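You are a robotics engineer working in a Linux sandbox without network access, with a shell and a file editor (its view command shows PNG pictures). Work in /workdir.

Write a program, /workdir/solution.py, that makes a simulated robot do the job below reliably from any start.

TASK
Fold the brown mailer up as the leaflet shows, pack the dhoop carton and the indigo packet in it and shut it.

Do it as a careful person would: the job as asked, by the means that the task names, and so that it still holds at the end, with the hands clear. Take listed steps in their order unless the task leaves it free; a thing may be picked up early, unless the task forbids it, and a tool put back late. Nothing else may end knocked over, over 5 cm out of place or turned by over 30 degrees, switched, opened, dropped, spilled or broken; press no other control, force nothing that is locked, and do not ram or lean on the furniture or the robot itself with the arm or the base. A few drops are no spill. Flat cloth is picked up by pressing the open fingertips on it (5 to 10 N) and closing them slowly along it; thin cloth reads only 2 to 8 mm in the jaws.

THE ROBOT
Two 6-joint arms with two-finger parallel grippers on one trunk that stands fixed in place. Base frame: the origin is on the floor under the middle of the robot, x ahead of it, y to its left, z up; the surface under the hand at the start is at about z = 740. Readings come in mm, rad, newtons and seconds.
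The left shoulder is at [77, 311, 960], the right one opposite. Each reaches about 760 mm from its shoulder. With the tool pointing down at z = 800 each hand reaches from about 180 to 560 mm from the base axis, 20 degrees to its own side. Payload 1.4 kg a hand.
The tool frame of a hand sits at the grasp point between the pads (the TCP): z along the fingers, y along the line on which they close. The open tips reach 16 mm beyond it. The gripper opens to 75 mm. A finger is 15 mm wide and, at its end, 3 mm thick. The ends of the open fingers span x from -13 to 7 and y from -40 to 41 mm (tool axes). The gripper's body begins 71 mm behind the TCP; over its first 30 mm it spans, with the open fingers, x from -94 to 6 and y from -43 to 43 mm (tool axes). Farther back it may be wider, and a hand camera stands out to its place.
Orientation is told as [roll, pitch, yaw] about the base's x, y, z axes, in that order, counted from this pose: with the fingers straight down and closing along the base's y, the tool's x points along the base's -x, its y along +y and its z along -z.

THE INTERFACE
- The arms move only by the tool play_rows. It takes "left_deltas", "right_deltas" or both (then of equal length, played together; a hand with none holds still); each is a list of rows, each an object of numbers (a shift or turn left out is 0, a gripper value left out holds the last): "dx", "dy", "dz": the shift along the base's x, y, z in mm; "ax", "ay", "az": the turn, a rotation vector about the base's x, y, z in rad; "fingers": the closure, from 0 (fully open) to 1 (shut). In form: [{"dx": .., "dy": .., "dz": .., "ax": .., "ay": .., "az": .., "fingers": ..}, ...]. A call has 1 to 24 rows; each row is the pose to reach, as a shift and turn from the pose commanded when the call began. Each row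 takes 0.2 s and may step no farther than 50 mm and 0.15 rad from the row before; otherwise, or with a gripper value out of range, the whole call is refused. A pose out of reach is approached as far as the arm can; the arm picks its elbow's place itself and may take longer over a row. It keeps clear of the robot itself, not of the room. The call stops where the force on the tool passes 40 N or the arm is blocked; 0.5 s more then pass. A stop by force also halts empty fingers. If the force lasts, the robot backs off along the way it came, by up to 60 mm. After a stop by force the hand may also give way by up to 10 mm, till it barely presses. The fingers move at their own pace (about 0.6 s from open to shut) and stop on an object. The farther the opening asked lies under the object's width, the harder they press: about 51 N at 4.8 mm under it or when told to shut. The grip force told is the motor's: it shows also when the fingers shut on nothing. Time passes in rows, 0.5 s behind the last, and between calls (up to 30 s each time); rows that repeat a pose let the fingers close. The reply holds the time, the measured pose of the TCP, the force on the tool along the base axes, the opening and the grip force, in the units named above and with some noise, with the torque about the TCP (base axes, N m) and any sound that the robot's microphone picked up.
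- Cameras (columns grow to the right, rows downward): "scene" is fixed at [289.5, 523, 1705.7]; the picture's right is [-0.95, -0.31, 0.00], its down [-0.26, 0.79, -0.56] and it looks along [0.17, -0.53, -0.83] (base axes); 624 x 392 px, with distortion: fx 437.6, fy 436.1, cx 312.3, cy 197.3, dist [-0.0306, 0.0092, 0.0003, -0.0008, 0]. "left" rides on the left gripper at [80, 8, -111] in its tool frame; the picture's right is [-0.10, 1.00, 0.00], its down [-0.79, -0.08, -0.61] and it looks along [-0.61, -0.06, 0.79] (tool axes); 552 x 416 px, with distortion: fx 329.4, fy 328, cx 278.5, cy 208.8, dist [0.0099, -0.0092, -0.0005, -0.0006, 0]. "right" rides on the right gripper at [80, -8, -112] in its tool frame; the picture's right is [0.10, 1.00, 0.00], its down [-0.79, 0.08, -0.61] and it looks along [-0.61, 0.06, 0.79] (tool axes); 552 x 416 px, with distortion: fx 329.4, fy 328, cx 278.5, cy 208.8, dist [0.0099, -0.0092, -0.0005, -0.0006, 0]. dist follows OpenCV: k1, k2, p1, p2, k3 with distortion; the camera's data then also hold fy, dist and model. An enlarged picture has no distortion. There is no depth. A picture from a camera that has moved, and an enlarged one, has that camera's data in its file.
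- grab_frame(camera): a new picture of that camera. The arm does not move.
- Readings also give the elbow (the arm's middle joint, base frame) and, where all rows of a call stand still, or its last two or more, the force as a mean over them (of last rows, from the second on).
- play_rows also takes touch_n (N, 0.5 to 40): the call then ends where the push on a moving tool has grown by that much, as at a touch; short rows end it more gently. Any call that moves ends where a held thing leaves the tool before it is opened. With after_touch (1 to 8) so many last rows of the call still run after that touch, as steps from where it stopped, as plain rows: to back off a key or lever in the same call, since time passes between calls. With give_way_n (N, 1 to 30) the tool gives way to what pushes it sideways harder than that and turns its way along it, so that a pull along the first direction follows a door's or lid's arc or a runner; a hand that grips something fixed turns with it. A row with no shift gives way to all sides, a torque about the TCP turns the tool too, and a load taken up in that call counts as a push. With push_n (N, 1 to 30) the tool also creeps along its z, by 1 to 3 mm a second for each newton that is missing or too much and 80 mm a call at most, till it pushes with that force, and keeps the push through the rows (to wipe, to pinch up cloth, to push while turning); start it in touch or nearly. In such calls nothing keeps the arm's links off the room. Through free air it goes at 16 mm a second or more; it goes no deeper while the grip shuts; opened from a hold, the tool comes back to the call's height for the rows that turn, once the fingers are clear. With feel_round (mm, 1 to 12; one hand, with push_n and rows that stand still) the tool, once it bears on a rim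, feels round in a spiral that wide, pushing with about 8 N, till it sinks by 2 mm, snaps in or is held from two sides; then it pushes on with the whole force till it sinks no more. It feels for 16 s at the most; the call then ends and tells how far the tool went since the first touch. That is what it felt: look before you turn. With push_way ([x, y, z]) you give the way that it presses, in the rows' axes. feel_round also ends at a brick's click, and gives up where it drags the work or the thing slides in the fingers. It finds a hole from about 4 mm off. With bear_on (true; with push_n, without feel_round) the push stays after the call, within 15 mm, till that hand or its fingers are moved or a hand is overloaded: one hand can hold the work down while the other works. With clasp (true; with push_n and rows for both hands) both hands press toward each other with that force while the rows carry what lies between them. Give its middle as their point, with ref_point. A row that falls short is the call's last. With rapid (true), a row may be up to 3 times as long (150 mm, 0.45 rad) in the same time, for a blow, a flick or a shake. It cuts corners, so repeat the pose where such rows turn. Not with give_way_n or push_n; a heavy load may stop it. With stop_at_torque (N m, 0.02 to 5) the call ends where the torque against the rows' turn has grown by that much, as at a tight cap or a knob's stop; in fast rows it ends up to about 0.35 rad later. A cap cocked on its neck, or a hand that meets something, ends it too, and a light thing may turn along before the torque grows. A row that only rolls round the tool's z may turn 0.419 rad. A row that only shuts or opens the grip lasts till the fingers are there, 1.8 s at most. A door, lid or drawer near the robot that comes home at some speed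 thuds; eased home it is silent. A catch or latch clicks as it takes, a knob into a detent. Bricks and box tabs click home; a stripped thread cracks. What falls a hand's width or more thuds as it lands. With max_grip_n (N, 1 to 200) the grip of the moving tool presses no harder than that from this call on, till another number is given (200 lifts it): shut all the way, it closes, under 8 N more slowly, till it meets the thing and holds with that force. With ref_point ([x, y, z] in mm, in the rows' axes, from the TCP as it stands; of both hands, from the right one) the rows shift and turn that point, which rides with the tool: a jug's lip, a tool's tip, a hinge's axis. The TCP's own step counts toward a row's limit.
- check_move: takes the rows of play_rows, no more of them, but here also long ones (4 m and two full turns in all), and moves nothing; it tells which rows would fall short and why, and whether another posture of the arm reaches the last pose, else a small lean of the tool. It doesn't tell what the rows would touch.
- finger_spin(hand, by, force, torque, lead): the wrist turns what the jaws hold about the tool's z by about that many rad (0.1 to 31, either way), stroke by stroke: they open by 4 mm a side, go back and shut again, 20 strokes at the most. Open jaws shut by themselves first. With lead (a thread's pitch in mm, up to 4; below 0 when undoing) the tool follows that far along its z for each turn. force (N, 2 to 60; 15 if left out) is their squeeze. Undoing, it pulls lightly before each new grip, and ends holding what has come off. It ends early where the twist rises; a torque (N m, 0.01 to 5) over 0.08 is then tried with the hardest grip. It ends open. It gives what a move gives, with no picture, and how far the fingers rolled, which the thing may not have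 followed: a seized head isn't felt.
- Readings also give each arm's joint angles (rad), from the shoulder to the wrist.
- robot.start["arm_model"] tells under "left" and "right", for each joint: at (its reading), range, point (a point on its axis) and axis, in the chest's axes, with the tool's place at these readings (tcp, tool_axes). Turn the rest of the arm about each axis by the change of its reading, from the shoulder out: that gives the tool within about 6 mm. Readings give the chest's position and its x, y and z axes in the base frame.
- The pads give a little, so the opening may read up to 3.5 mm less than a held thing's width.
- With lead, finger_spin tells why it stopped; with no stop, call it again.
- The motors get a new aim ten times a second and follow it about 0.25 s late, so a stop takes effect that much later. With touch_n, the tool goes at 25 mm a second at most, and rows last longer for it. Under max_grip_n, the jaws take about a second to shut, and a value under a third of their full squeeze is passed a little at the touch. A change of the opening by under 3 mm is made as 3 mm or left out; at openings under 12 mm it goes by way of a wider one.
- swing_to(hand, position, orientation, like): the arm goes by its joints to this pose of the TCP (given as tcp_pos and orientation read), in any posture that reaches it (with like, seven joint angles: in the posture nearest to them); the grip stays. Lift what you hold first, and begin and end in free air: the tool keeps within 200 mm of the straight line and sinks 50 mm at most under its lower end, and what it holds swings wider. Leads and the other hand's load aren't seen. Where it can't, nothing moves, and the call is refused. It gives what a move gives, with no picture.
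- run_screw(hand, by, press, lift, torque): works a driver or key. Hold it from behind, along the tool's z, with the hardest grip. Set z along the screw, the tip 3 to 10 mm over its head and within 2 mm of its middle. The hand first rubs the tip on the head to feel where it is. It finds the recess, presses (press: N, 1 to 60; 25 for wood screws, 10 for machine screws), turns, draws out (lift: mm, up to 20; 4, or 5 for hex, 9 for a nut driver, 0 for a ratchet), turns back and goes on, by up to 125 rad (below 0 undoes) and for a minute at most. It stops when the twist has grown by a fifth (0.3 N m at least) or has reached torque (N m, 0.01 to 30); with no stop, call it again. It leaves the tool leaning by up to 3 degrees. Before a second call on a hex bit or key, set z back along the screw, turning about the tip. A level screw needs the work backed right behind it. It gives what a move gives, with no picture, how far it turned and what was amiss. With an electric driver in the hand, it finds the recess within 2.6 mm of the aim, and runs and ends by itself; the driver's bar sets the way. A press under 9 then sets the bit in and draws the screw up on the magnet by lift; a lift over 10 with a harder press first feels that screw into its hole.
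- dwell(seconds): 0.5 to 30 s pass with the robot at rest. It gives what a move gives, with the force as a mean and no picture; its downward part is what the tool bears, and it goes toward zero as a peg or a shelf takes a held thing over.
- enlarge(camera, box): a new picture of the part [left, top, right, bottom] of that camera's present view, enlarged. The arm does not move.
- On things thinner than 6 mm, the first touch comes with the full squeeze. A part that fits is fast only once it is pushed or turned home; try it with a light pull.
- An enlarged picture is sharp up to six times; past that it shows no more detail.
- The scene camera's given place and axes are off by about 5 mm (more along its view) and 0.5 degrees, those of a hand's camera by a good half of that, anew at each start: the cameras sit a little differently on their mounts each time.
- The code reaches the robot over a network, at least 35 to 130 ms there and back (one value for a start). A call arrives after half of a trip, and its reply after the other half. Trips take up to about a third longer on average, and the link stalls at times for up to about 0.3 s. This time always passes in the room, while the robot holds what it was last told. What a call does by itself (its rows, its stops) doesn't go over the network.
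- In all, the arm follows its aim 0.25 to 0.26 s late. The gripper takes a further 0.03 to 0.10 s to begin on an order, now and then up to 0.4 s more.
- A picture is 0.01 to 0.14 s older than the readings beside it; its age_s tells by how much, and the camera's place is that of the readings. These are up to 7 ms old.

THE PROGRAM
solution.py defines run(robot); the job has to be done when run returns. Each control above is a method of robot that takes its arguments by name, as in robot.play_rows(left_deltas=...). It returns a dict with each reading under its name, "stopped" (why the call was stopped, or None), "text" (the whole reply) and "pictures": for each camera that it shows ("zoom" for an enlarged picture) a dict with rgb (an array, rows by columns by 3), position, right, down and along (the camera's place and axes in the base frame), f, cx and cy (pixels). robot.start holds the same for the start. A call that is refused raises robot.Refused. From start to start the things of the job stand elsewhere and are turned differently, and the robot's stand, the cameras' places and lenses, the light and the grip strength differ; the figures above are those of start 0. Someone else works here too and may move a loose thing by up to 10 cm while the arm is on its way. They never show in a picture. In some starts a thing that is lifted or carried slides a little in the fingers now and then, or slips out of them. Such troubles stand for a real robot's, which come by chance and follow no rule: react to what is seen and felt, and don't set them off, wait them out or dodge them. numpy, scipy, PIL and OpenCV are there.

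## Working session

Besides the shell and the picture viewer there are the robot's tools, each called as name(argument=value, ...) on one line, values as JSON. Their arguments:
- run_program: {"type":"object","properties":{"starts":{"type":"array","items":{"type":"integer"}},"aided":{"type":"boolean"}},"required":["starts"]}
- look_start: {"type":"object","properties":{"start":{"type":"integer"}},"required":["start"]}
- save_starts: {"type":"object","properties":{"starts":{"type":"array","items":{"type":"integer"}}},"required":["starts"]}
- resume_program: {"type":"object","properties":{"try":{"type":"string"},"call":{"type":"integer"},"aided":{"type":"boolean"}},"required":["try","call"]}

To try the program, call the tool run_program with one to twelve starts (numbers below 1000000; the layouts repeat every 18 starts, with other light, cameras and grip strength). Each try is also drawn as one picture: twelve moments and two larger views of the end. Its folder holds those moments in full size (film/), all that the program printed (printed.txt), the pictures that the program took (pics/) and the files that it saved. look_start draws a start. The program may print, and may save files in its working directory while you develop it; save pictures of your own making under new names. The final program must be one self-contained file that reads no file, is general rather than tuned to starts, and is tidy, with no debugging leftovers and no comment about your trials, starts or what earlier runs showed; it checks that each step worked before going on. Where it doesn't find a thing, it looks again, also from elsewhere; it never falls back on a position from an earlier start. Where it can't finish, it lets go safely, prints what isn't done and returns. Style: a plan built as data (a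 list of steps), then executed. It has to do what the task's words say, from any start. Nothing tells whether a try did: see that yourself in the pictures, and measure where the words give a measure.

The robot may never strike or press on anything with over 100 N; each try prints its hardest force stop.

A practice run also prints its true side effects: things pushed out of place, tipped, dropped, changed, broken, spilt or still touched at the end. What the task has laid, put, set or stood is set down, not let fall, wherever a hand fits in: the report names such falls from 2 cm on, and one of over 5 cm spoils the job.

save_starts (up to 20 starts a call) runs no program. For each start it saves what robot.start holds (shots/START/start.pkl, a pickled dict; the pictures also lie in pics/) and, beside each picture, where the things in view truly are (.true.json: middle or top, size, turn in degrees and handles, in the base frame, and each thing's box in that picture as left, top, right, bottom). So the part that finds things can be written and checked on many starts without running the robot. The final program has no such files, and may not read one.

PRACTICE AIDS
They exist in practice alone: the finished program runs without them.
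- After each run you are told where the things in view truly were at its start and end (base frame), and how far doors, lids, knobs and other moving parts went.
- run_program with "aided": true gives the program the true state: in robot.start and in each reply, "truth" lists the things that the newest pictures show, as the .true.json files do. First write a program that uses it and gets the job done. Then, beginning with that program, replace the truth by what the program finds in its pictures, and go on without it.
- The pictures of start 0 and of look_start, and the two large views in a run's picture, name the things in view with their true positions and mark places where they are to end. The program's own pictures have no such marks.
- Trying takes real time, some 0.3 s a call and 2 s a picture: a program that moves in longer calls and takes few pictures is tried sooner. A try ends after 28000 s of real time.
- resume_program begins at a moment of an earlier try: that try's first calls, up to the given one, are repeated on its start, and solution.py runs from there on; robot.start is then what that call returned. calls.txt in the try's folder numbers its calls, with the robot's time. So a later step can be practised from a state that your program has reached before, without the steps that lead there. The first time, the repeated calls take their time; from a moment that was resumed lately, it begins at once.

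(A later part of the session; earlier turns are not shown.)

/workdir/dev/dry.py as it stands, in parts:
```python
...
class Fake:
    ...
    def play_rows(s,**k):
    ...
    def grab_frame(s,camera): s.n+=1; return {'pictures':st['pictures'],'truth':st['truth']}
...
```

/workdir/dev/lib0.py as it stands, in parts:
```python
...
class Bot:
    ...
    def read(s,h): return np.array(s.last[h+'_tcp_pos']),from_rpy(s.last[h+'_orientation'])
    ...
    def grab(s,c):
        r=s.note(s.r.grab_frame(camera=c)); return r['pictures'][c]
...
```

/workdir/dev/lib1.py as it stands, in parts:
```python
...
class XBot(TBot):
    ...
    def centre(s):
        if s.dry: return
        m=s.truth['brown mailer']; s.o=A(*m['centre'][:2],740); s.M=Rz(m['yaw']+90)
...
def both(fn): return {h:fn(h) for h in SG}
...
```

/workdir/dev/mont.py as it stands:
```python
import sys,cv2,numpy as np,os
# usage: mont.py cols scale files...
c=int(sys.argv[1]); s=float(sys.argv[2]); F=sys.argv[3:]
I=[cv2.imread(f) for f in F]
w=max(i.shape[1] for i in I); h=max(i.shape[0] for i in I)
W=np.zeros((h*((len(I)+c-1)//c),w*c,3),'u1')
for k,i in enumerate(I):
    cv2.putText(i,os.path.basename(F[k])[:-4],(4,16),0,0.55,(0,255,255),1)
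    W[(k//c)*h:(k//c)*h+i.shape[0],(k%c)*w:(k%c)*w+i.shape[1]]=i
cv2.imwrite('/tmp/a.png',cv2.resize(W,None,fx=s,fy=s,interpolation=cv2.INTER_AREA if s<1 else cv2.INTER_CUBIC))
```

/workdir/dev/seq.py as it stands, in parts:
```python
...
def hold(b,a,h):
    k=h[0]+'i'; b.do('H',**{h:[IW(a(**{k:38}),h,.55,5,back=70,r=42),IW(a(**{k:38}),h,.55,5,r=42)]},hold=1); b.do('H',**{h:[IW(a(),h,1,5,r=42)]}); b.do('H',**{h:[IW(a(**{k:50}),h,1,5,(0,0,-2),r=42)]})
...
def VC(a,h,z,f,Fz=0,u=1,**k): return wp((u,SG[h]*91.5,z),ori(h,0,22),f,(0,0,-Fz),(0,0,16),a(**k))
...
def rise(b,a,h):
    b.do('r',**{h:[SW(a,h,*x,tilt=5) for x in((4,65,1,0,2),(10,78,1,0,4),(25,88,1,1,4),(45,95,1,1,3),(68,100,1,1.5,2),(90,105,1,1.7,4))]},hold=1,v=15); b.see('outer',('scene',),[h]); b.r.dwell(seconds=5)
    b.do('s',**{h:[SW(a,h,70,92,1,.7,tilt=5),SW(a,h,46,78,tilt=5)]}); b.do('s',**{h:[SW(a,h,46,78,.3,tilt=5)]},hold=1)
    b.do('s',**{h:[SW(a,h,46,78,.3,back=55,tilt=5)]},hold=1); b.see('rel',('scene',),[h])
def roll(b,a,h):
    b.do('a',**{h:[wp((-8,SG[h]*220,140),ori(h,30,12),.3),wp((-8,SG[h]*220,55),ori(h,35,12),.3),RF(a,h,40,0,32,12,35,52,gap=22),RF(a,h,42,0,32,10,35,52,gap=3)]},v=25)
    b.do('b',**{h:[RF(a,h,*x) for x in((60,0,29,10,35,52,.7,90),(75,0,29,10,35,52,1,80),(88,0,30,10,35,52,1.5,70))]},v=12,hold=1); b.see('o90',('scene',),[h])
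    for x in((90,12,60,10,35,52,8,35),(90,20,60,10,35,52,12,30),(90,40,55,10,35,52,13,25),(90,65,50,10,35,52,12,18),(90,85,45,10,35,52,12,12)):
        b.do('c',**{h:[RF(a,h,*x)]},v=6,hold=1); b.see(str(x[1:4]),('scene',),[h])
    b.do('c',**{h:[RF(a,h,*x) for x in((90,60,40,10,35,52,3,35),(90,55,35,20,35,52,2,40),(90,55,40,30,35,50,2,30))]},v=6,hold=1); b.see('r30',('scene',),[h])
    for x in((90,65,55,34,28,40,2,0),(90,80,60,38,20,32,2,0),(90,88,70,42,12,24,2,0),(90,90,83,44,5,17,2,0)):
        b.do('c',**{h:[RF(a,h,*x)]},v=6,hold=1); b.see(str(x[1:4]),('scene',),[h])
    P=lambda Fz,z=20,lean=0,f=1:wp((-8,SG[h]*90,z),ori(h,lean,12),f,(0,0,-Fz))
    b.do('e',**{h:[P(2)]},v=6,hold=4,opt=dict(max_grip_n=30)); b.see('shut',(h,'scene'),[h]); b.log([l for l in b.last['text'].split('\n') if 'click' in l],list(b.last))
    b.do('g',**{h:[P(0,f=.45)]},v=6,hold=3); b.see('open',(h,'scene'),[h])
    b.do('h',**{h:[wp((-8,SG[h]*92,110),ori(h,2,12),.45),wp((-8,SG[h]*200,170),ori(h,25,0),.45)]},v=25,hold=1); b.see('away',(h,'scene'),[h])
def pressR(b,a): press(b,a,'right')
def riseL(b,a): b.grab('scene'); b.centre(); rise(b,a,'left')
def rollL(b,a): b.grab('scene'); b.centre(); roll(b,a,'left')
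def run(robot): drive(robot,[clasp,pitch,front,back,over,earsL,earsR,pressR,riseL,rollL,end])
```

resume_program(try="runs/044_start5", call=170, aided=true)

```text
start 5: the program ran to its end; ended at 305 s after 26 calls; force stops 0; side effects: order box right front ear is still touched; order box right back ear is still touched; picture: runs/045_start5/film.png
truly, at the start (base frame, mm): brown mailer middle [393.0, 37.0, 741.0], turned -84.0 degrees; dhoop carton middle [391.0, 367.0, 749.0], turned 173.0 degrees; brown mailer inside top [397.0, 37.0, 743.0], turned -84.0 degrees; indigo packet middle [427.0, -303.0, 751.0], turned -109.0 degrees; brown mailer left wall top middle [376.0, 198.0, 741.0], turned to 0.0 degrees (shut 90.0, open 0.0); brown mailer left inner wall middle [373.0, 233.0, 741.0], turned to 0.0 degrees (shut 90.0, open 0.0); brown mailer left outer wall middle [380.0, 162.0, 741.0], turned to -0.0 degrees (shut 90.0, open 0.0); brown mailer left front ear middle [294.0, 142.0, 741.0], turned to -0.0 degrees (shut 90.0, open 0.0); brown mailer right front ear middle [317.0, -86.0, 741.0], turned to -0.0 degrees (shut 90.0, open 0.0); brown mailer left back ear middle [468.0, 160.0, 741.0], turned to 0.0 degrees (shut 90.0, open 0.0); brown mailer front wall middle [304.0, 28.0, 741.0], turned to 0.0 degrees (shut 90.0, open 0.0); brown mailer right outer wall middle [406.0, -88.0, 741.0], turned to -0.0 degrees (shut 90.0, open 0.0); brown mailer right wall top middle [409.0, -124.0, 741.0], turned to 0.0 degrees (shut 90.0, open 0.0); brown mailer right inner wall middle [413.0, -159.0, 741.0], turned to 0.0 degrees (shut 90.0, open 0.0); brown mailer back wall middle [481.0, 46.0, 741.0], turned to -0.0 degrees (shut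 90.0, open 0.0); brown mailer left lid wing middle [558.0, 161.0, 741.0], turned to 0.0 degrees (shut 90.0, open 0.0)
truly, at the end (base frame, mm): brown mailer middle [386.0, 0.0, 742.0], turned -88.0 degrees; dhoop carton middle [391.0, 367.0, 749.0], turned 173.0 degrees; indigo packet middle [427.0, -303.0, 751.0], turned -109.0 degrees; brown mailer left outer wall middle [383.0, 93.0, 774.0], turned to 89.9 degrees (shut 90.0, open 0.0); brown mailer left inner wall middle [384.0, 86.0, 777.0], turned to 109.3 degrees (shut 90.0, open 0.0); brown mailer left front ear middle [350.0, 89.0, 774.0], turned to 89.5 degrees (shut 90.0, open 0.0); brown mailer right front ear middle [355.0, -91.0, 774.0], turned to 89.0 degrees (shut 90.0, open 0.0); brown mailer left wall top middle [384.0, 90.0, 808.0], turned to 69.4 degrees (shut 90.0, open 0.0); brown mailer right back ear middle [424.0, -89.0, 775.0], turned to 88.8 degrees (shut 90.0, open 0.0); brown mailer right outer wall middle [390.0, -126.0, 742.0], turned to 0.6 degrees (shut 90.0, open 0.0); brown mailer left back ear middle [419.0, 91.0, 775.0], turned to 89.5 degrees (shut 90.0, open 0.0); brown mailer right wall top middle [391.0, -162.0, 742.0], turned to 1.1 degrees (shut 90.0, open 0.0); brown mailer right inner wall middle [392.0, -191.0, 762.0], turned to 35.2 degrees (shut 90.0, open 0.0); brown mailer front wall middle [328.0, -2.0, 774.0], turned to 86.2 degrees (shut 90.0, open 0.0); brown mailer back wall middle [447.0, 2.0, 774.0], turned to 83.1 degrees (shut 90.0, open 0.0); brown mailer right lid wing middle [494.0, -103.0, 844.0], turned to -0.4 degrees (shut 90.0, open 0.0)
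truly, parts that move: brown mailer left wall top turns from 90 (shut) to 0 (open) degrees: 0 at the start, 0 to 83.6 on the way, 69.4 at the end; brown mailer left inner wall turns from 90 (shut) to 0 (open) degrees: 0 at the start, 0 to 111.1 on the way, 109.3 at the end; brown mailer left outer wall turns from 90 (shut) to 0 (open) degrees: -0 at the start, -0.3 to 90.6 on the way, 89.9 at the end; brown mailer left front ear turns from 90 (shut) to 0 (open) degrees: -0 at the start, -0 to 94.3 on the way, 89.5 at the end; brown mailer right front ear turns from 90 (shut) to 0 (open) degrees: -0 at the start, -0 to 90.6 on the way, 89 at the end; brown mailer left back ear turns from 90 (shut) to 0 (open) degrees: 0 at the start, 0 to 91.8 on the way, 89.5 at the end; brown mailer front wall turns from 90 (shut) to 0 (open) degrees: 0 at the start, 0 to 87.4 on the way, 86.2 at the end; brown mailer right outer wall turns from 90 (shut) to 0 (open) degrees: -0 at the start, -0 to 0.6 on the way, 0.6 at the end
```

```bash
cd /workdir && ./lg
```

```text
/workdir/runs/045_start5
wait w=16.2 g=26.5 p=[377.9, 80.5, 783.8] F=[-1.2, 2.8, 6.7] {'left inner wall': 90.4, 'left outer wall': 89.2, 'left wall top': 78.9} []
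40 w=15.3 g=30.3 p=[378.0, 80.7, 783.8] F=[-1.1, 2.8, 6.2] {'left inner wall': 94.4, 'left outer wall': 89.8, 'left wall top': 75.8} []
200 w=8.6 g=57.9 p=[377.5, 83.2, 783.4] F=[-0.8, -0.4, 6.3] {'left inner wall': 111.1, 'left outer wall': 90.0, 'left wall top': 68.9} []
up w=8.4 g=58.1 p=[377.3, 83.8, 784.1] F=[-0.6, -0.4, 2.7] {'left inner wall': 110.7, 'left outer wall': 89.9, 'left wall top': 69.4} []
up w=8.4 g=57.5 p=[376.5, 84.9, 784.5] F=[-0.2, -0.2, 0.1] {'left inner wall': 110.4, 'left outer wall': 89.9, 'left wall top': 69.7} []
up w=8.4 g=58.2 p=[376.5, 85.3, 785.3] F=[-0.7, -1.1, -2.8] {'left inner wall': 110.4, 'left outer wall': 89.9, 'left wall top': 69.7} []
up w=8.4 g=57.8 p=[376.1, 86.3, 786.9] F=[1.2, -2.6, -3.7] {'left inner wall': 110.5, 'left outer wall': 89.9, 'left wall top': 69.6} []
down w=8.4 g=58.2 p=[375.9, 86.2, 785.1] F=[1.5, -0.8, -1.7] {'left inner wall': 110.0, 'left outer wall': 89.9, 'left wall top': 70.1} []
down w=8.4 g=57.8 p=[376.0, 86.0, 783.7] F=[-0.6, 0.5, 5.1] {'left inner wall': 109.8, 'left outer wall': 90.0, 'left wall top': 70.3} []
down w=8.4 g=58.0 p=[376.0, 86.2, 782.8] F=[-3.6, 1.5, 13.7] {'left inner wall': 109.8, 'left outer wall': 90.0, 'left wall top': 70.3} []
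down w=8.4 g=57.8 p=[376.1, 86.0, 782.1] F=[-6.8, 3.2, 19.4] {'left inner wall': 109.8, 'left outer wall': 90.0, 'left wall top': 70.3} []
down w=8.4 g=57.8 p=[376.3, 86.2, 781.2] F=[-8.7, 4.3, 26.6] {'left inner wall': 109.8, 'left outer wall': 90.1, 'left wall top': 70.3} []
open w=37.4 g=0.0 p=[374.8, 87.7, 768.9] F=[1.3, -1.4, 1.1] {'left outer wall': 89.9, 'left inner wall': 109.3, 'left wall top': 69.4} []
196 304.9 s grab_frame
```

```bash
cd /workdir
cat > solution.py <<'E'
import numpy as np
def run(robot):
    def st(tag,r):
        g=robot.grab_frame(camera='scene'); T={t['name'].replace('brown mailer ','').strip('{}'):t for t in g['truth']}
        ex=[l for l in r['text'].split('\n') if not l.startswith(('clock','left_','right_','chest','left joints','right joints','stops so far'))]
        open('log.txt','a').write('%s w=%.1f p=%s F=%s %s %s\n'%(tag,r['left_width'],r['left_tcp_pos'],r['left_ft_force'],{k[5:7]:T[k]['now'] for k in T if k.startswith('left') and 'wall' in k},ex))
    st('lift',robot.play_rows(left_deltas=[dict(dz=30),dict(dz=60),dict(dz=75),dict(dz=75)]))
    robot.grab_frame(camera='left')
    st('wait',robot.play_rows(left_deltas=[dict(fingers=1,dy=-1)]*6))
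    robot.grab_frame(camera='left')
    for k in range(7):
        st('down',robot.play_rows(left_deltas=[dict(dz=-6,dx=.2),dict(dz=-12,dx=.4)]+[dict(dz=-12,dx=.4)]*2))
    robot.grab_frame(camera='left')
    st('up',robot.play_rows(left_deltas=[dict(dz=40),dict(dz=80),dict(dz=120)]))
    robot.grab_frame(camera='left')
E
```

```text
(no output)
```

resume_program(try="runs/045_start5", call=196, aided=true)

```text
start 5: the program ran to its end; ended at 320 s after 24 calls; force stops 0; side effects: order box right front ear is still touched; order box right back ear is still touched; picture: runs/046_start5/film.png
truly, at the start (base frame, mm): brown mailer middle [393.0, 37.0, 741.0], turned -84.0 degrees; dhoop carton middle [391.0, 367.0, 749.0], turned 173.0 degrees; brown mailer inside top [397.0, 37.0, 743.0], turned -84.0 degrees; indigo packet middle [427.0, -303.0, 751.0], turned -109.0 degrees; brown mailer left wall top middle [376.0, 198.0, 741.0], turned to 0.0 degrees (shut 90.0, open 0.0); brown mailer left inner wall middle [373.0, 233.0, 741.0], turned to 0.0 degrees (shut 90.0, open 0.0); brown mailer left outer wall middle [380.0, 162.0, 741.0], turned to -0.0 degrees (shut 90.0, open 0.0); brown mailer left front ear middle [294.0, 142.0, 741.0], turned to -0.0 degrees (shut 90.0, open 0.0); brown mailer right front ear middle [317.0, -86.0, 741.0], turned to -0.0 degrees (shut 90.0, open 0.0); brown mailer left back ear middle [468.0, 160.0, 741.0], turned to 0.0 degrees (shut 90.0, open 0.0); brown mailer front wall middle [304.0, 28.0, 741.0], turned to 0.0 degrees (shut 90.0, open 0.0); brown mailer right outer wall middle [406.0, -88.0, 741.0], turned to -0.0 degrees (shut 90.0, open 0.0); brown mailer right wall top middle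 [409.0, -124.0, 741.0], turned to 0.0 degrees (shut 90.0, open 0.0); brown mailer right inner wall middle [413.0, -159.0, 741.0], turned to 0.0 degrees (shut 90.0, open 0.0); brown mailer back wall middle [481.0, 46.0, 741.0], turned to -0.0 degrees (shut 90.0, open 0.0); brown mailer left lid wing middle [558.0, 161.0, 741.0], turned to 0.0 degrees (shut 90.0, open 0.0)
truly, at the end (base frame, mm): brown mailer middle [386.0, 0.0, 741.0], turned -89.0 degrees; dhoop carton middle [391.0, 367.0, 749.0], turned 173.0 degrees; brown mailer inside top [390.0, 0.0, 743.0], turned -89.0 degrees; brown mailer right front ear middle [356.0, -92.0, 773.0], turned to 88.1 degrees (shut 90.0, open 0.0); brown mailer right back ear middle [422.0, -90.0, 774.0], turned to 88.1 degrees (shut 90.0, open 0.0); brown mailer right outer wall middle [389.0, -126.0, 742.0], turned to 0.6 degrees (shut 90.0, open 0.0); brown mailer left inner wall middle [383.0, 102.0, 808.0], turned to 64.8 degrees (shut 90.0, open 0.0); brown mailer right wall top middle [390.0, -162.0, 742.0], turned to 1.1 degrees (shut 90.0, open 0.0); brown mailer left wall top middle [383.0, 133.0, 796.0], turned to 47.5 degrees (shut 90.0, open 0.0); brown mailer right inner wall middle [391.0, -191.0, 762.0], turned to 35.2 degrees (shut 90.0, open 0.0); brown mailer left front ear middle [351.0, 90.0, 773.0], turned to 86.6 degrees (shut 90.0, open 0.0); brown mailer front wall middle [329.0, -2.0, 774.0], turned to 88.4 degrees (shut 90.0, open 0.0); brown mailer left outer wall middle [383.0, 113.0, 767.0], turned to 51.4 degrees (shut 90.0, open 0.0); brown mailer left lid wing middle [483.0, 108.0, 846.0], turned to -1.4 degrees (shut 90.0, open 0.0); brown mailer back wall middle [445.0, 1.0, 774.0],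 turned to 86.2 degrees (shut 90.0, open 0.0); brown mailer right lid wing middle [488.0, -104.0, 846.0], turned to -0.4 degrees (shut 90.0, open 0.0)
truly, parts that move: brown mailer left wall top turns from 90 (shut) to 0 (open) degrees: 0 at the start, 0 to 79.8 on the way, 47.5 at the end; brown mailer left inner wall turns from 90 (shut) to 0 (open) degrees: 0 at the start, 0 to 111.1 on the way, 64.8 at the end; brown mailer left outer wall turns from 90 (shut) to 0 (open) degrees: -0 at the start, -0 to 90.1 on the way, 51.4 at the end; brown mailer left front ear turns from 90 (shut) to 0 (open) degrees: -0 at the start, -0 to 89.6 on the way, 86.6 at the end; brown mailer right front ear turns from 90 (shut) to 0 (open) degrees: -0 at the start, -0 to 90.6 on the way, 88.1 at the end; brown mailer left back ear turns from 90 (shut) to 0 (open) degrees: 0 at the start, 0 to 118.5 on the way, 118.5 at the end; brown mailer front wall turns from 90 (shut) to 0 (open) degrees: 0 at the start, 0 to 88.4 on the way, 88.4 at the end; brown mailer right outer wall turns from 90 (shut) to 0 (open) degrees: -0 at the start, -0 to 0.6 on the way, 0.6 at the end
```

```bash
cd /workdir && ./lg; python3 dev/mont.py 2 1.0 $(ls runs/046_start5/pics/*left.png | tail -4)
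```

```text
/workdir/runs/046_start5
lift w=37.4 p=[369.7, 90.6, 836.6] F=[0.7, 0.1, -0.3] {'wa': 69.4, 'in': 109.3, 'ou': 89.9} []
wait w=0.0 p=[371.0, 89.9, 837.6] F=[-0.4, 0.4, -1.1] {'in': 65.4, 'wa': 45.7, 'ou': 54.3} []
down w=0.0 p=[373.9, 87.6, 831.8] F=[0.8, 0.0, 0.6] {'in': 64.9, 'wa': 46.3, 'ou': 51.2} []
down w=0.0 p=[374.8, 87.5, 826.0] F=[0.8, -1.6, 4.9] {'in': 68.3, 'wa': 49.4, 'ou': 50.2} []
down w=0.0 p=[374.9, 86.5, 825.2] F=[-0.4, 0.2, 10.9] {'in': 68.3, 'wa': 49.4, 'ou': 51.5} []
down w=0.0 p=[375.5, 82.7, 824.1] F=[-1.4, 0.0, 14.9] {'in': 68.3, 'wa': 49.1, 'ou': 55.5} []
down w=0.0 p=[375.6, 79.1, 823.2] F=[-4.1, 0.8, 20.6] {'in': 68.4, 'wa': 48.7, 'ou': 58.9} []
down w=0.0 p=[375.5, 74.1, 821.8] F=[-5.0, 1.8, 27.4] {'in': 68.3, 'wa': 48.4, 'ou': 63.6} []
down w=0.0 p=[374.8, 72.5, 817.2] F=[-7.2, 3.2, 30.7] {'in': 68.0, 'wa': 48.4, 'ou': 65.8} []
up w=0.0 p=[375.2, 86.1, 872.8] F=[-0.8, -0.3, -2.6] {'in': 64.8, 'wa': 47.5, 'ou': 51.4} []
220 320.3 s grab_frame
```

View /tmp/a.png

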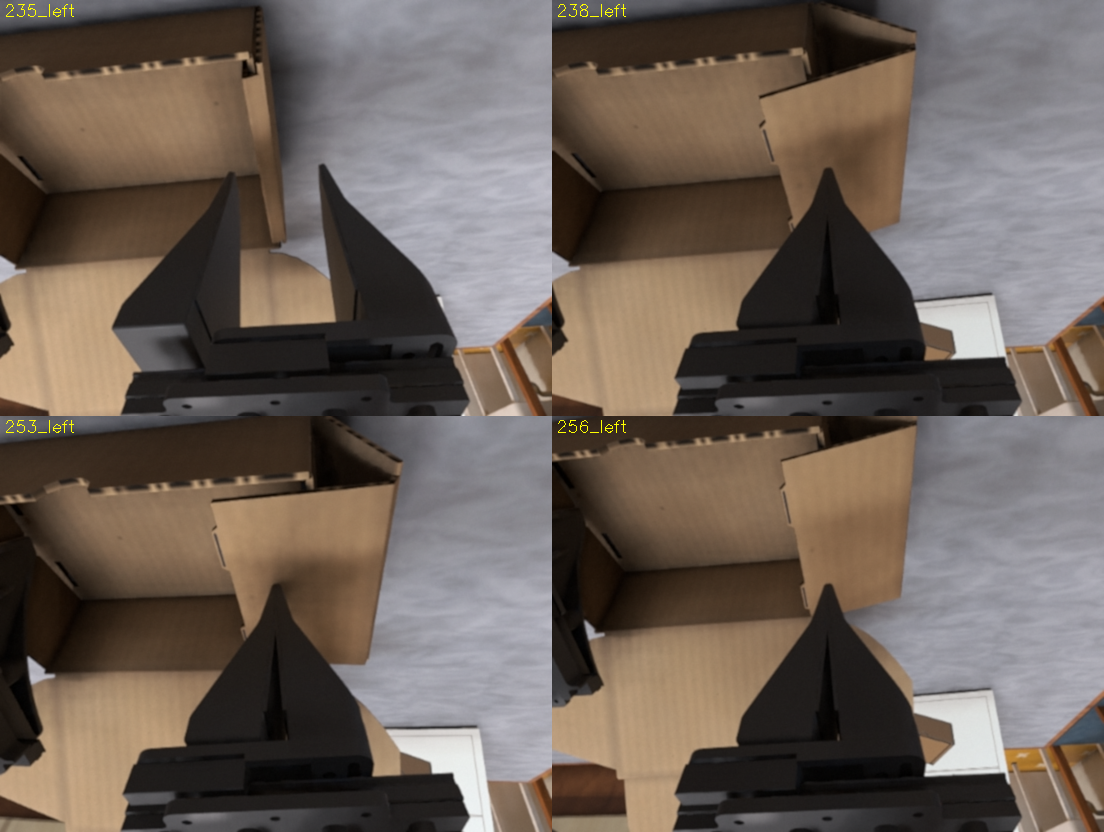

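```bash
cd /workdir
python3 - <<'E'
s=open('dev/seq.py').read()
i=s.index("    P=lambda Fz,z=20"); j=s.index("def pressR")
s=s[:i]+'''    b.do('e',**{h:[PN(h,0,26,1)]},v=6,hold=4,opt=dict(max_grip_n=200)); b.see('shut',('scene',),[h])
def PN(h,Fz,z,f,u=-8,fwd=12,lean=0): return wp((u,SG[h]*90,z),ori(h,lean,fwd),f,(0,0,-Fz))
def seat(b,a,h):
    b.grab('scene'); b.centre(); b.ang.update({h+' outer wall':90,h+' wall top':70,h+' inner wall':110})
    b.do('a',**{h:[PN(h,0,26,1-13/75)]},hold=2); b.see('13',('scene',),[h])
    b.do('a',**{h:[PN(h,0,32,1-13/75,25,45)]},v=10,w=.08,hold=2); b.see('tilted',(h,'scene'),[h])
    for z,F in((24,3),(20,8),(16,15),(13,22)): b.do('b',**{h:[at(PN(h,F,z,1-13/75,25,45),(-33,SG[h]*90,68))]},v=6,hold=2); b.see('palm',('scene',),[h])
    b.do('c',**{h:[at(PN(h,22,13,1,25,45),(-33,SG[h]*90,68))]},hold=4); b.see('shut',(h,'scene'),[h])
    b.do('c',**{h:[at(PN(h,22,13,.7,25,45),(-33,SG[h]*90,68))]},hold=4); b.see('open',(h,'scene'),[h])
    b.do('d',**{h:[PN(h,0,30,.6,25,45),PN(h,0,100,.6,15,30)]},v=15,hold=10); b.see('away',(h,'scene'),[h])
def seatL(b,a): seat(b,a,'left')
'''+s[j:]
s=s.replace("riseL,rollL,end","riseL,rollL,seatL,end")
open('dev/seq.py','w').write(s)
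E
./mk seq runs/044:rollL
```

```text
== rollL
  a3 l fing-/left inner wall 1
  c0 l fing-/left inner wall 3
  c0 l fing-/left inner wall -1, fing-/left wall top -1
  e0 l fing+/left wall top -1, fing-/left inner wall 1
== seatL
  a0 l fing+/left outer wall 3, fing+/left wall top 3
  a0 l fing+/left outer wall 3, fing+/left wall top 3
  b0 l plate/left inner wall 2, plate/left wall top 2
  b0 l plate/left inner wall 1, plate/left wall top 1
  b0 l plate/left outer wall 1, plate/left inner wall 1
  b0 l plate/left outer wall 1, plate/left inner wall 1
  c0 l plate/left wall top -1, plate/left front ear -1
  c0 l plate/left wall top -1, plate/left front ear -1
== end
calls 49resume runs/044_start5 145
```

resume_program(try="runs/044_start5", call=145, aided=true)

```text
start 5: the program ran to its end; ended at 306 s after 50 calls; force stops 0; side effects: order box right front ear is still touched; order box right back ear is still touched; picture: runs/047_start5/film.png
truly, at the start (base frame, mm): brown mailer middle [393.0, 37.0, 741.0], turned -84.0 degrees; dhoop carton middle [391.0, 367.0, 749.0], turned 173.0 degrees; brown mailer inside top [397.0, 37.0, 743.0], turned -84.0 degrees; indigo packet middle [427.0, -303.0, 751.0], turned -109.0 degrees; brown mailer left wall top middle [376.0, 198.0, 741.0], turned to 0.0 degrees (shut 90.0, open 0.0); brown mailer left inner wall middle [373.0, 233.0, 741.0], turned to 0.0 degrees (shut 90.0, open 0.0); brown mailer left outer wall middle [380.0, 162.0, 741.0], turned to -0.0 degrees (shut 90.0, open 0.0); brown mailer left front ear middle [294.0, 142.0, 741.0], turned to -0.0 degrees (shut 90.0, open 0.0); brown mailer right front ear middle [317.0, -86.0, 741.0], turned to -0.0 degrees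 (shut 90.0, open 0.0); brown mailer left back ear middle [468.0, 160.0, 741.0], turned to 0.0 degrees (shut 90.0, open 0.0); brown mailer front wall middle [304.0, 28.0, 741.0], turned to 0.0 degrees (shut 90.0, open 0.0); brown mailer right outer wall middle [406.0, -88.0, 741.0], turned to -0.0 degrees (shut 90.0, open 0.0); brown mailer right wall top middle [409.0, -124.0, 741.0], turned to 0.0 degrees (shut 90.0, open 0.0); brown mailer right inner wall middle [413.0, -159.0, 741.0], turned to 0.0 degrees (shut 90.0, open 0.0); brown mailer back wall middle [481.0, 46.0, 741.0], turned to -0.0 degrees (shut 90.0, open 0.0); brown mailer left lid wing middle [558.0, 161.0, 741.0], turned to 0.0 degrees (shut 90.0, open 0.0)
truly, at the end (base frame, mm): brown mailer middle [388.0, 2.0, 742.0], turned -89.0 degrees; dhoop carton middle [391.0, 367.0, 749.0], turned 173.0 degrees; brown mailer inside top [392.0, 2.0, 744.0], turned -89.0 degrees; indigo packet middle [427.0, -303.0, 751.0], turned -109.0 degrees; brown mailer right front ear middle [357.0, -90.0, 774.0], turned to 87.9 degrees (shut 90.0, open 0.0); brown mailer left wall top middle [386.0, 92.0, 808.0], turned to 86.5 degrees (shut 90.0, open 0.0); brown mailer right back ear middle [425.0, -88.0, 775.0], turned to 87.9 degrees (shut 90.0, open 0.0); brown mailer right outer wall middle [391.0, -124.0, 742.0], turned to 0.5 degrees (shut 90.0, open 0.0); brown mailer left inner wall middle [386.0, 88.0, 776.0], turned to 92.8 degrees (shut 90.0, open 0.0); brown mailer left outer wall middle [386.0, 95.0, 775.0], turned to 89.5 degrees (shut 90.0, open 0.0); brown mailer right wall top middle [392.0, -160.0, 742.0], turned to 1.2 degrees (shut 90.0, open 0.0); brown mailer right inner wall middle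 [392.0, -189.0, 761.0], turned to 35.1 degrees (shut 90.0, open 0.0); brown mailer left lid wing middle [490.0, 110.0, 845.0], turned to -1.4 degrees (shut 90.0, open 0.0); brown mailer front wall middle [330.0, 0.0, 774.0], turned to 87.3 degrees (shut 90.0, open 0.0); brown mailer back wall middle [448.0, 3.0, 774.0], turned to 83.5 degrees (shut 90.0, open 0.0); brown mailer lid middle [492.0, 4.0, 844.0], turned to -39.9 degrees (shut 90.0, open 0.0)
truly, parts that move: brown mailer left wall top turns from 90 (shut) to 0 (open) degrees: 0 at the start, 0 to 86.5 on the way, 86.5 at the end; brown mailer left inner wall turns from 90 (shut) to 0 (open) degrees: 0 at the start, 0 to 105.3 on the way, 92.8 at the end; brown mailer left outer wall turns from 90 (shut) to 0 (open) degrees: -0 at the start, -0.3 to 90.6 on the way, 89.5 at the end; brown mailer left front ear turns from 90 (shut) to 0 (open) degrees: -0 at the start, -0 to 95.3 on the way, 89.5 at the end; brown mailer right front ear turns from 90 (shut) to 0 (open) degrees: -0 at the start, -0 to 90.4 on the way, 87.9 at the end; brown mailer left back ear turns from 90 (shut) to 0 (open) degrees: 0 at the start, 0 to 92.4 on the way, 89.7 at the end; brown mailer front wall turns from 90 (shut) to 0 (open) degrees: 0 at the start, 0 to 87.4 on the way, 87.3 at the end; brown mailer right outer wall turns from 90 (shut) to 0 (open) degrees: -0 at the start, -0 to 0.6 on the way, 0.5 at the end
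```

```bash
cd /workdir && ./lg | tail -16
```

```text
STOP stopped in row 2 (left hand): the held thing left the tool; the commanded pose is now the measured one
(90, 83, 44) l [-8, 77, 23] e [4, -6, 4] F [-1, 1, 0] w17 box [0.9, -3.0, 2.0] -88.0 0 F=87 B=83 lfe=90 lbe=89 lo=89 lt=72 li=102 rfe=90 rbe=89 rt=1 ri=35
shut l [-9, 90, 25] e [-1, 0, -1] F [-1, 1, 0] w8 box [0.0, 1.0, 3.0] -88.0 1 F=87 B=83 lfe=90 lbe=90 lo=90 lt=75 li=105 rfe=88 rbe=87 rt=1 ri=35
== seatL
13 l [-9, 90, 25] e [-1, 0, -1] F [-1, 1, 0] w13 box [0.0, 0.0, 3.0] -88.0 0 F=87 B=83 lfe=90 lbe=90 lo=90 lt=75 li=104 rfe=88 rbe=87 rt=1 ri=35
tilted l [21, 89, 28] e [-4, -1, -4] F [1, -1, 0] w13 box [3.0, -0.1, 3.0] -90.0 0 F=87 B=83 lfe=90 lbe=90 lo=90 lt=75 li=104 rfe=88 rbe=88 rt=1 ri=35
palm l [-36, 89, 65] e [4, -6, 6] F [0, -1, 2] w13 box [2.0, -1.1, 2.0] -89.0 0 F=87 B=83 lfe=90 lbe=90 lo=90 lt=75 li=104 rfe=88 rbe=88 rt=1 ri=35
palm l [-38, 91, 65] e [16, -15, 20] F [-2, 1, 9] w13 box [2.0, -1.1, 2.0] -89.0 0 F=87 B=83 lfe=90 lbe=90 lo=90 lt=79 li=100 rfe=88 rbe=88 rt=1 ri=35
  >> heard: click, click
palm l [-38, 90, 68] e [36, -30, 40] F [-4, 2, 20] w13 box [2.0, -1.1, 2.0] -89.0 0 F=87 B=83 lfe=90 lbe=90 lo=90 lt=80 li=99 rfe=88 rbe=88 rt=1 ri=35
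palm l [-40, 90, 68] e [54, -45, 55] F [-4, 3, 27] w13 box [2.0, -1.1, 2.0] -89.0 0 F=87 B=83 lfe=90 lbe=90 lo=90 lt=83 li=96 rfe=88 rbe=88 rt=1 ri=35
shut l [-41, 90, 67] e [54, -46, 54] F [-3, 3, 26] w9 box [2.0, -1.1, 2.0] -89.0 0 F=87 B=83 lfe=90 lbe=90 lo=90 lt=85 li=96 rfe=88 rbe=88 rt=1 ri=35
open l [-39, 85, 69] e [56, -51, 56] F [-3, 1, 26] w22 box [2.0, -0.1, 2.0] -90.0 0 F=87 B=83 lfe=90 lbe=90 lo=90 lt=86 li=93 rfe=87 rbe=88 rt=1 ri=35
away l [12, 90, 96] e [-3, 0, -4] F [0, 0, -1] w29 box [0.0, 0.0, 2.0] -89.0 0 F=87 lfe=90 lbe=90 lw=-1 lo=90 lt=86 li=93 rfe=88 rbe=88 rt=1 ri=35
== end
195 305.6 s grab_frame
```

```bash
cd /workdir
python3 - <<'E'
s=open('dev/seq.py').read()
i=s.index("    b.do('c',**{h:[at(PN(h,22,13,1"); j=s.index("def pressR")
s=s[:i]+'''    b.ang.update({h+' wall top':87,h+' inner wall':93})
    b.do('d',**{h:[PN(h,0,26,1-13/75,25,45),PN(h,0,36,1-13/75,10,30)]},v=15,hold=1); b.see('off',('scene',),[h])
def seatL(b,a): seat(b,a,'left')
def riseR(b,a):
    b.do('h',left=[PN('left',1,36,1,10,30)],hold=3,opt=dict(max_grip_n=30))
    h='right'; b.do('o',right=[VC(a,h,14,.7,u=3)],hold=2,opt=dict(max_grip_n=200)); b.do('o',right=[VC(a,h,70,.7,u=3),VC(a,h,110,.7,u=3)],v=25); b.see('out',('scene',)); b.centre()
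    hold(b,a,h); rise(b,a,h)
def rollR(b,a): b.grab('scene'); b.centre(); roll(b,a,'right')
def seatR(b,a): seat(b,a,'right')
def clear(b,a):
    b.do('o',**both(lambda h:[PN(h,0,36,.7,10,30)]),hold=2,opt=dict(max_grip_n=200))
    b.do('o',**both(lambda h:[PN(h,0,100,.7,0,30),wp((-20,SG[h]*200,190),ori(h,25,10),.5)]),v=25,hold=1); b.see('clear',('left','right','scene'))
'''+s[j:]
s=s.replace("seatL,end","seatL,riseR,rollR,seatR,clear,end")
open('dev/seq.py','w').write(s)
E
./mk seq runs/047:seatL
```

```text
== seatL
  a0 l fing+/left outer wall 3, fing+/left wall top 3
  a0 l fing+/left outer wall 3, fing+/left wall top 3
  b0 l plate/left inner wall 2, plate/left wall top 2
  b0 l plate/left inner wall 1, plate/left wall top 1
  b0 l plate/left outer wall 1, plate/left inner wall 1
  b0 l plate/left outer wall 1, plate/left inner wall 1
  d0 l fing-/left inner wall 3, fing-/left wall top 3
  d1 l fing-/left inner wall 3, fing-/left wall top 3
== riseR
  h0 l fing+/left wall top -1, fing+/left outer wall 2
  o0 l fing+/left wall top -1, fing+/left outer wall 2
  o0 l fing+/left wall top -1, fing+/left outer wall 2
  o1 l fing+/left wall top -1, fing+/left outer wall 2
  H0 l fing+/left wall top -1, fing+/left outer wall 2
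  H1 l fing+/left wall top -1, fing+/left outer wall 2
  H0 l fing+/left wall top -1, fing+/left outer wall 2
  H0 l fing+/left wall top -1, fing+/left outer wall 2
  r0 l fing+/left wall top -1, fing+/left outer wall 2
  r1 l fing+/left wall top -1, fing+/left outer wall 2
  r2 l fing+/left wall top -1, fing+/left outer wall 2
  r3 l fing+/left wall top -1, fing+/left outer wall 2
  r4 l fing+/left wall top -1, fing+/left outer wall 2
  r5 l fing+/left wall top -1, fing+/left outer wall 2
  s0 l fing+/left wall top -1, fing+/left outer wall 2
  s1 l fing+/left wall top -1, fing+/left outer wall 2
  s0 l fing+/left wall top -1, fing+/left outer wall 2
  s0 l fing+/left wall top -1, fing+/left outer wall 2
== rollR
  a0 l fing+/left wall top -1, fing+/left outer wall 2
  a1 l fing+/left wall top -1, fing+/left outer wall 2
  a2 l fing+/left wall top -1, fing+/left outer wall 2
  a3 l fing+/left wall top -1, fing+/left outer wall 2 | r fing+/right inner wall 1
  b0 l fing+/left wall top -1, fing+/left outer wall 2
  b1 l fing+/left wall top -1, fing+/left outer wall 2
  b2 l fing+/left wall top -1, fing+/left outer wall 2
  c0 l fing+/left wall top -1, fing+/left outer wall 2
  c0 l fing+/left wall top -1, fing+/left outer wall 2
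  c0 l fing+/left wall top -1, fing+/left outer wall 2
  c0 l fing+/left wall top -1, fing+/left outer wall 2
  c0 l fing+/left wall top -1, fing+/left outer wall 2
  c0 l fing+/left wall top -1, fing+/left outer wall 2
  c1 l fing+/left wall top -1, fing+/left outer wall 2
  c2 l fing+/left wall top -1, fing+/left outer wall 2
  c0 l fing+/left wall top -1, fing+/left outer wall 2
  c0 l fing+/left wall top -1, fing+/left outer wall 2
  c0 l fing+/left wall top -1, fing+/left outer wall 2 | r fing+/right inner wall 3
  c0 l fing+/left wall top -1, fing+/left outer wall 2 | r fing+/right inner wall -1, fing+/right wall top -1
  e0 l fing+/left wall top -1, fing+/left outer wall 2 | r fing+/right wall top -1, fing+/right inner wall 1
== seatR
  a0 l fing+/left wall top -1, fing+/left outer wall 2 | r fing-/right outer wall 3, fing-/right wall top 3
  a0 l fing+/left wall top -1, fing+/left outer wall 2 | r fing-/right outer wall 3, fing-/right wall top 3
  b0 l fing+/left wall top -1, fing+/left outer wall 2 | r plate/right inner wall 2, plate/right wall top 2
  b0 l fing+/left wall top -1, fing+/left outer wall 2 | r plate/right inner wall 1, plate/right wall top 1
  b0 l fing+/left wall top -1, fing+/left outer wall 2 | r plate/right outer wall 1, plate/right inner wall 1
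  b0 l fing+/left wall top -1, fing+/left outer wall 2 | r plate/right outer wall 1, plate/right inner wall 1
  d0 l fing+/left wall top -1, fing+/left outer wall 2 | r fing+/right inner wall 3, fing+/right wall top 3
  d1 l fing+/left wall top -1, fing+/left outer wall 2 | r fing+/right inner wall 3, fing+/right wall top 3
== clear
== end
calls 77resume runs/047_start5 172
```

resume_program(try="runs/047_start5", call=172, aided=true)

```text
start 5: the program ran to its end; ended at 366 s after 78 calls; force stops 0; side effects: none; picture: runs/048_start5/film.png
truly, at the start (base frame, mm): brown mailer middle [393.0, 37.0, 741.0], turned -84.0 degrees; dhoop carton middle [391.0, 367.0, 749.0], turned 173.0 degrees; brown mailer inside top [397.0, 37.0, 743.0], turned -84.0 degrees; indigo packet middle [427.0, -303.0, 751.0], turned -109.0 degrees; brown mailer left wall top middle [376.0, 198.0, 741.0], turned to 0.0 degrees (shut 90.0, open 0.0); brown mailer left inner wall middle [373.0, 233.0, 741.0], turned to 0.0 degrees (shut 90.0, open 0.0); brown mailer left outer wall middle [380.0, 162.0, 741.0], turned to -0.0 degrees (shut 90.0, open 0.0); brown mailer left front ear middle [294.0, 142.0, 741.0], turned to -0.0 degrees (shut 90.0, open 0.0); brown mailer right front ear middle [317.0, -86.0, 741.0], turned to -0.0 degrees (shut 90.0, open 0.0); brown mailer left back ear middle [468.0, 160.0, 741.0], turned to 0.0 degrees (shut 90.0, open 0.0); brown mailer front wall middle [304.0, 28.0, 741.0], turned to 0.0 degrees (shut 90.0, open 0.0); brown mailer right outer wall middle [406.0, -88.0, 741.0], turned to -0.0 degrees (shut 90.0, open 0.0); brown mailer right wall top middle [409.0, -124.0, 741.0], turned to 0.0 degrees (shut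 90.0, open 0.0); brown mailer right inner wall middle [413.0, -159.0, 741.0], turned to 0.0 degrees (shut 90.0, open 0.0); brown mailer back wall middle [481.0, 46.0, 741.0], turned to -0.0 degrees (shut 90.0, open 0.0); brown mailer left lid wing middle [558.0, 161.0, 741.0], turned to 0.0 degrees (shut 90.0, open 0.0)
truly, at the end (base frame, mm): brown mailer middle [389.0, 5.0, 741.0], turned -88.0 degrees; dhoop carton middle [391.0, 367.0, 749.0], turned 173.0 degrees; brown mailer inside top [393.0, 5.0, 743.0], turned -88.0 degrees; indigo packet middle [427.0, -303.0, 751.0], turned -109.0 degrees; brown mailer left lid wing middle [479.0, 114.0, 848.0], turned to -1.4 degrees (shut 90.0, open 0.0); brown mailer left wall top middle [386.0, 95.0, 807.0], turned to 81.7 degrees (shut 90.0, open 0.0); brown mailer right wall top middle [393.0, -85.0, 807.0], turned to 90.0 degrees (shut 90.0, open 0.0); brown mailer right lid wing middle [487.0, -98.0, 848.0], turned to -0.4 degrees (shut 90.0, open 0.0); brown mailer left outer wall middle [386.0, 98.0, 774.0], turned to 89.6 degrees (shut 90.0, open 0.0); brown mailer left inner wall middle [386.0, 91.0, 776.0], turned to 97.6 degrees (shut 90.0, open 0.0); brown mailer right outer wall middle [393.0, -89.0, 774.0], turned to 89.6 degrees (shut 90.0, open 0.0); brown mailer right inner wall middle [392.0, -82.0, 775.0], turned to 89.4 degrees (shut 90.0, open 0.0); brown mailer left back ear middle [418.0, 96.0, 773.0], turned to 89.5 degrees (shut 90.0, open 0.0); brown mailer right back ear middle [424.0, -84.0, 773.0], turned to 89.5 degrees (shut 90.0, open 0.0); brown mailer lid middle [483.0, 8.0, 848.0], turned to -40.0 degrees (shut 90.0, open 0.0); brown mailer tuck flap middle [537.0, 10.0, 911.0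], turned to 0.0 degrees (shut 90.0, open 0.0)
truly, parts that move: brown mailer left wall top turns from 90 (shut) to 0 (open) degrees: 0 at the start, 0 to 84.5 on the way, 81.7 at the end; brown mailer left inner wall turns from 90 (shut) to 0 (open) degrees: 0 at the start, 0 to 105.3 on the way, 97.6 at the end; brown mailer left outer wall turns from 90 (shut) to 0 (open) degrees: -0 at the start, -0 to 90.6 on the way, 89.6 at the end; brown mailer left front ear turns from 90 (shut) to 0 (open) degrees: -0 at the start, -0 to 95.3 on the way, 89.5 at the end; brown mailer right front ear turns from 90 (shut) to 0 (open) degrees: -0 at the start, -0 to 90.4 on the way, 89.5 at the end; brown mailer left back ear turns from 90 (shut) to 0 (open) degrees: 0 at the start, 0 to 92.4 on the way, 89.5 at the end; brown mailer front wall turns from 90 (shut) to 0 (open) degrees: 0 at the start, 0 to 89.2 on the way, 89.2 at the end; brown mailer right outer wall turns from 90 (shut) to 0 (open) degrees: -0 at the start, -0 to 90.4 on the way, 89.6 at the end
```

```bash
cd /workdir && ./lg | cut -c1-210
```

```text
/workdir/runs/048_start5
== seatL
13 l [-9, 90, 25] e [-1, 0, -1] F [-1, 1, 1] w13 box [0.0, 0.0, 3.0] -88.0 0 F=87 B=83 lfe=90 lbe=90 lo=90 lt=75 li=104 rfe=88 rbe=87 rt=1 ri=35
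tilted l [20, 89, 28] e [-4, -1, -4] F [0, -1, 1] w13 box [3.0, -1.1, 3.0] -90.0 0 F=87 B=83 L=-40 lfe=90 lw=-1 lo=90 lt=75 li=104 rfe=88 rbe=88 rt=1 ri=35
palm l [-37, 89, 64] e [3, -6, 4] F [0, 0, 1] w13 box [2.0, -1.1, 2.0] -89.0 0 F=87 B=83 L=-40 lfe=90 lw=-1 lo=90 lt=76 li=104 rfe=88 rbe=88 rt=1 ri=35
palm l [-38, 90, 65] e [16, -15, 20] F [-1, 0, 8] w13 box [2.0, -1.1, 2.0] -89.0 0 F=87 B=83 L=-40 lfe=90 lw=-1 lo=90 lt=79 li=100 rfe=88 rbe=88 rt=1 ri=35
  >> heard: click, click
palm l [-39, 90, 68] e [36, -30, 40] F [-4, 1, 20] w13 box [2.0, -1.1, 2.0] -89.0 0 F=87 B=83 L=-40 lfe=90 lw=-1 lo=90 lt=80 li=99 rfe=88 rbe=88 rt=1 ri=35
palm l [-41, 90, 67] e [54, -46, 55] F [-3, 3, 27] w13 box [2.0, -1.1, 2.0] -89.0 0 F=87 B=83 L=-40 lfe=90 lw=-1 lo=90 lt=83 li=96 rfe=88 rbe=88 rt=1 ri=35
off l [7, 91, 32] e [-3, 1, -4] F [-2, 3, -1] w13 box [0.0, 0.0, 3.0] -88.0 1 F=87 B=83 L=-40 lfe=90 lw=-1 lo=90 lt=83 li=96 rfe=88 rbe=88 rt=1 ri=35
== riseR
out l [7, 91, 32] e [0, -1, -1] F [-1, -1, 0] w9 r [0, -91, 105] e [-3, 1, -5] F [3, 2, -3] w22 box [0.0, 0.0, 3.0] -88.0 1 F=87 B=87 L=-40 lfe=90 lw=-1 lo=90 lt=83 li=97 rfe=86 rbe=87 rt=1 ri=35
outer r [0, -91, 116] e [-1, -20, 12] F [-4, -6, 4] w2 box [0.2, 7.0, 3.0] -88.0 1 F=88 B=87 L=-40 lfe=90 lw=-1 lo=90 lt=83 li=97 rfe=87 rbe=87 ro=71 rt=3 ri=35
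rel r [-6, -161, 142] e [-1, 3, -6] F [0, 1, 0] w53 box [-0.8, 6.0, 3.0] -88.0 1 F=88 B=87 L=-40 lfe=90 lw=-1 lo=90 lt=83 li=97 rfe=86 rbe=87 ro=36 rt=1 ri=36
== rollR
o90 r [-14, -92, 81] e [-4, -3, -2] F [-1, -1, -2] w53 box [0.0, 0.0, 3.0] -88.0 1 F=88 B=87 L=-40 lfe=90 lw=-1 lo=90 lt=83 li=97 rfe=89 rbe=89 ro=88 rt=2 ri=36
(12, 60, 10) r [-15, -83, 77] e [6, -1, 14] F [-2, -6, 8] w53 box [1.0, 1.0, 2.0] -89.0 1 F=88 B=87 L=-40 lfe=90 lw=-1 lo=90 lt=83 li=97 rfe=90 rbe=90 ro=90 rt=13 ri=50
(20, 60, 10) r [-15, -80, 74] e [13, 5, 23] F [-1, -5, 10] w53 box [1.1, 2.0, 2.0] -89.0 1 F=88 B=87 L=-40 lfe=90 lw=-1 lo=90 lt=83 li=97 rfe=90 rbe=90 ro=90 rt=39 ri=54
(40, 55, 10) r [-17, -73, 60] e [15, 15, 19] F [2, 0, 7] w53 box [1.1, 2.0, 2.0] -89.0 1 F=88 B=87 L=-40 lfe=90 lw=-1 lo=90 lt=83 li=97 rfe=89 rbe=89 ro=86 rt=72 ri=60
(65, 50, 10) r [-16, -75, 54] e [15, 18, 20] F [0, 1, 6] w53 box [1.0, 1.0, 2.0] -89.0 1 F=88 B=87 L=-40 lfe=90 lw=-1 lo=90 lt=83 li=97 rfe=89 rbe=89 ro=88 rt=76 ri=71
(85, 45, 10) r [-15, -75, 53] e [16, 24, 26] F [1, 2, 7] w53 box [1.0, 1.0, 2.0] -89.0 1 F=88 B=87 L=-40 lfe=90 lw=-1 lo=90 lt=83 li=97 rfe=89 rbe=89 ro=88 rt=77 ri=71
r30 r [-15, -59, 67] e [-3, -1, 2] F [-1, -1, 1] w50 box [1.0, -0.0, 2.0] -88.0 1 F=88 B=88 L=-40 lfe=90 lw=-1 lo=90 lt=83 li=97 rfe=88 rbe=88 ro=76 rt=61 ri=54
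(65, 55, 34) r [-13, -59, 53] e [0, 4, 6] F [-2, -1, 3] w40 box [1.0, -0.0, 2.0] -88.0 1 F=88 B=88 L=-40 lfe=90 lw=-1 lo=90 lt=83 li=97 rfe=89 rbe=89 ro=85 rt=68 ri=62
(80, 60, 38) r [-12, -62, 38] e [1, 4, 5] F [0, 0, 2] w30 box [1.0, -0.0, 2.0] -88.0 1 F=88 B=88 L=-40 lfe=90 lw=-1 lo=90 lt=83 li=97 rfe=89 rbe=89 ro=88 rt=78 ri=73
(88, 70, 42) r [-10, -68, 29] e [3, 6, 6] F [0, -1, 2] w24 box [1.0, -0.0, 2.0] -88.0 1 F=88 B=88 L=-40 lfe=90 lw=-1 lo=90 lt=83 li=98 rfe=89 rbe=89 ro=89 rt=84 ri=78
STOP stopped in row 2 (right hand): the held thing left the tool; the commanded pose is now the measured one
(90, 83, 44) r [-9, -78, 22] e [3, 4, 4] F [-5, -2, 2] w17 box [1.0, 1.0, 2.0] -88.0 1 F=88 B=88 L=-40 lfe=90 lw=-1 lo=90 lt=83 li=97 rfe=90 rbe=90 ro=90 rt=70 ri=106
shut r [-9, -89, 24] e [-1, 0, -2] F [-2, -2, -2] w8 box [1.9, -3.1, 4.0] -88.0 0 F=88 B=88 L=-40 lfe=90 lw=-1 lo=90 lt=83 li=98 rfe=90 rbe=90 ro=90 rt=75 ri=106
== seatR
13 r [-9, -87, 25] e [-1, 2, -1] F [-2, -1, 0] w13 box [0.0, 0.0, 3.0] -88.0 1 F=88 B=88 L=-40 lfe=90 lw=-1 lo=90 lt=83 li=98 rfe=90 rbe=90 ro=90 rt=74 ri=105
tilted r [23, -88, 29] e [-2, 2, -3] F [1, 0, 0] w13 box [1.0, -0.0, 3.0] -88.0 1 F=88 B=88 L=-40 lfe=90 lw=-1 lo=90 lt=82 li=98 rfe=90 ro=90 rt=75 ri=104
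palm r [-36, -89, 66] e [5, 7, 6] F [-1, 0, 2] w13 box [1.0, -0.0, 3.0] -88.0 1 F=88 B=88 L=-40 lfe=90 lw=-1 lo=90 lt=82 li=98 rfe=90 ro=90 rt=77 ri=103
  >> heard: click, click
palm r [-37, -89, 67] e [21, 16, 22] F [0, 0, 10] w13 box [1.0, -0.0, 3.0] -88.0 1 F=89 B=89 L=-40 lfe=90 lw=-1 lo=90 lt=82 li=98 rfe=90 ro=90 rt=81 ri=99
palm r [-36, -89, 69] e [43, 30, 42] F [-2, -1, 18] w13 box [1.0, -0.0, 3.0] -87.0 1 F=89 B=89 L=-40 lfe=90 lw=-1 lo=90 lt=82 li=98 rfe=90 ro=90 rt=90 ri=90
palm r [-38, -90, 69] e [66, 43, 57] F [-3, -1, 27] w13 box [1.0, -0.0, 3.0] -87.0 1 F=89 B=89 L=-40 lfe=90 lw=-1 lo=90 lt=82 li=98 rfe=90 ro=90 rt=90 ri=90
off r [12, -89, 35] e [2, 1, -1] F [0, 0, -1] w13 box [-0.0, -1.0, 3.0] -88.0 1 F=89 B=89 L=-40 lfe=90 lw=-1 lo=90 lt=82 li=98 rfe=90 ro=90 rt=90 ri=89
== clear
clear l [-19, 200, 190] e [0, 0, 0] F [-5, -2, -2] w38 r [-19, -199, 192] e [0, 1, 1] F [-2, 1, -2] w38 box [0.0, 0.0, 1.0] -88.0 0 L=-40 lbe=90 lw=-1 lo=90 lt=82 li=98 rfe=90 rbe=90 ro=90 rt=90 ri=89
== end
250 366.3 s grab_frame
```

```bash
cd /workdir
python3 dev/mont.py 2 1.0 $(ls runs/048_start5/pics/*.png | tail -3)
```

```text
(no output)
```

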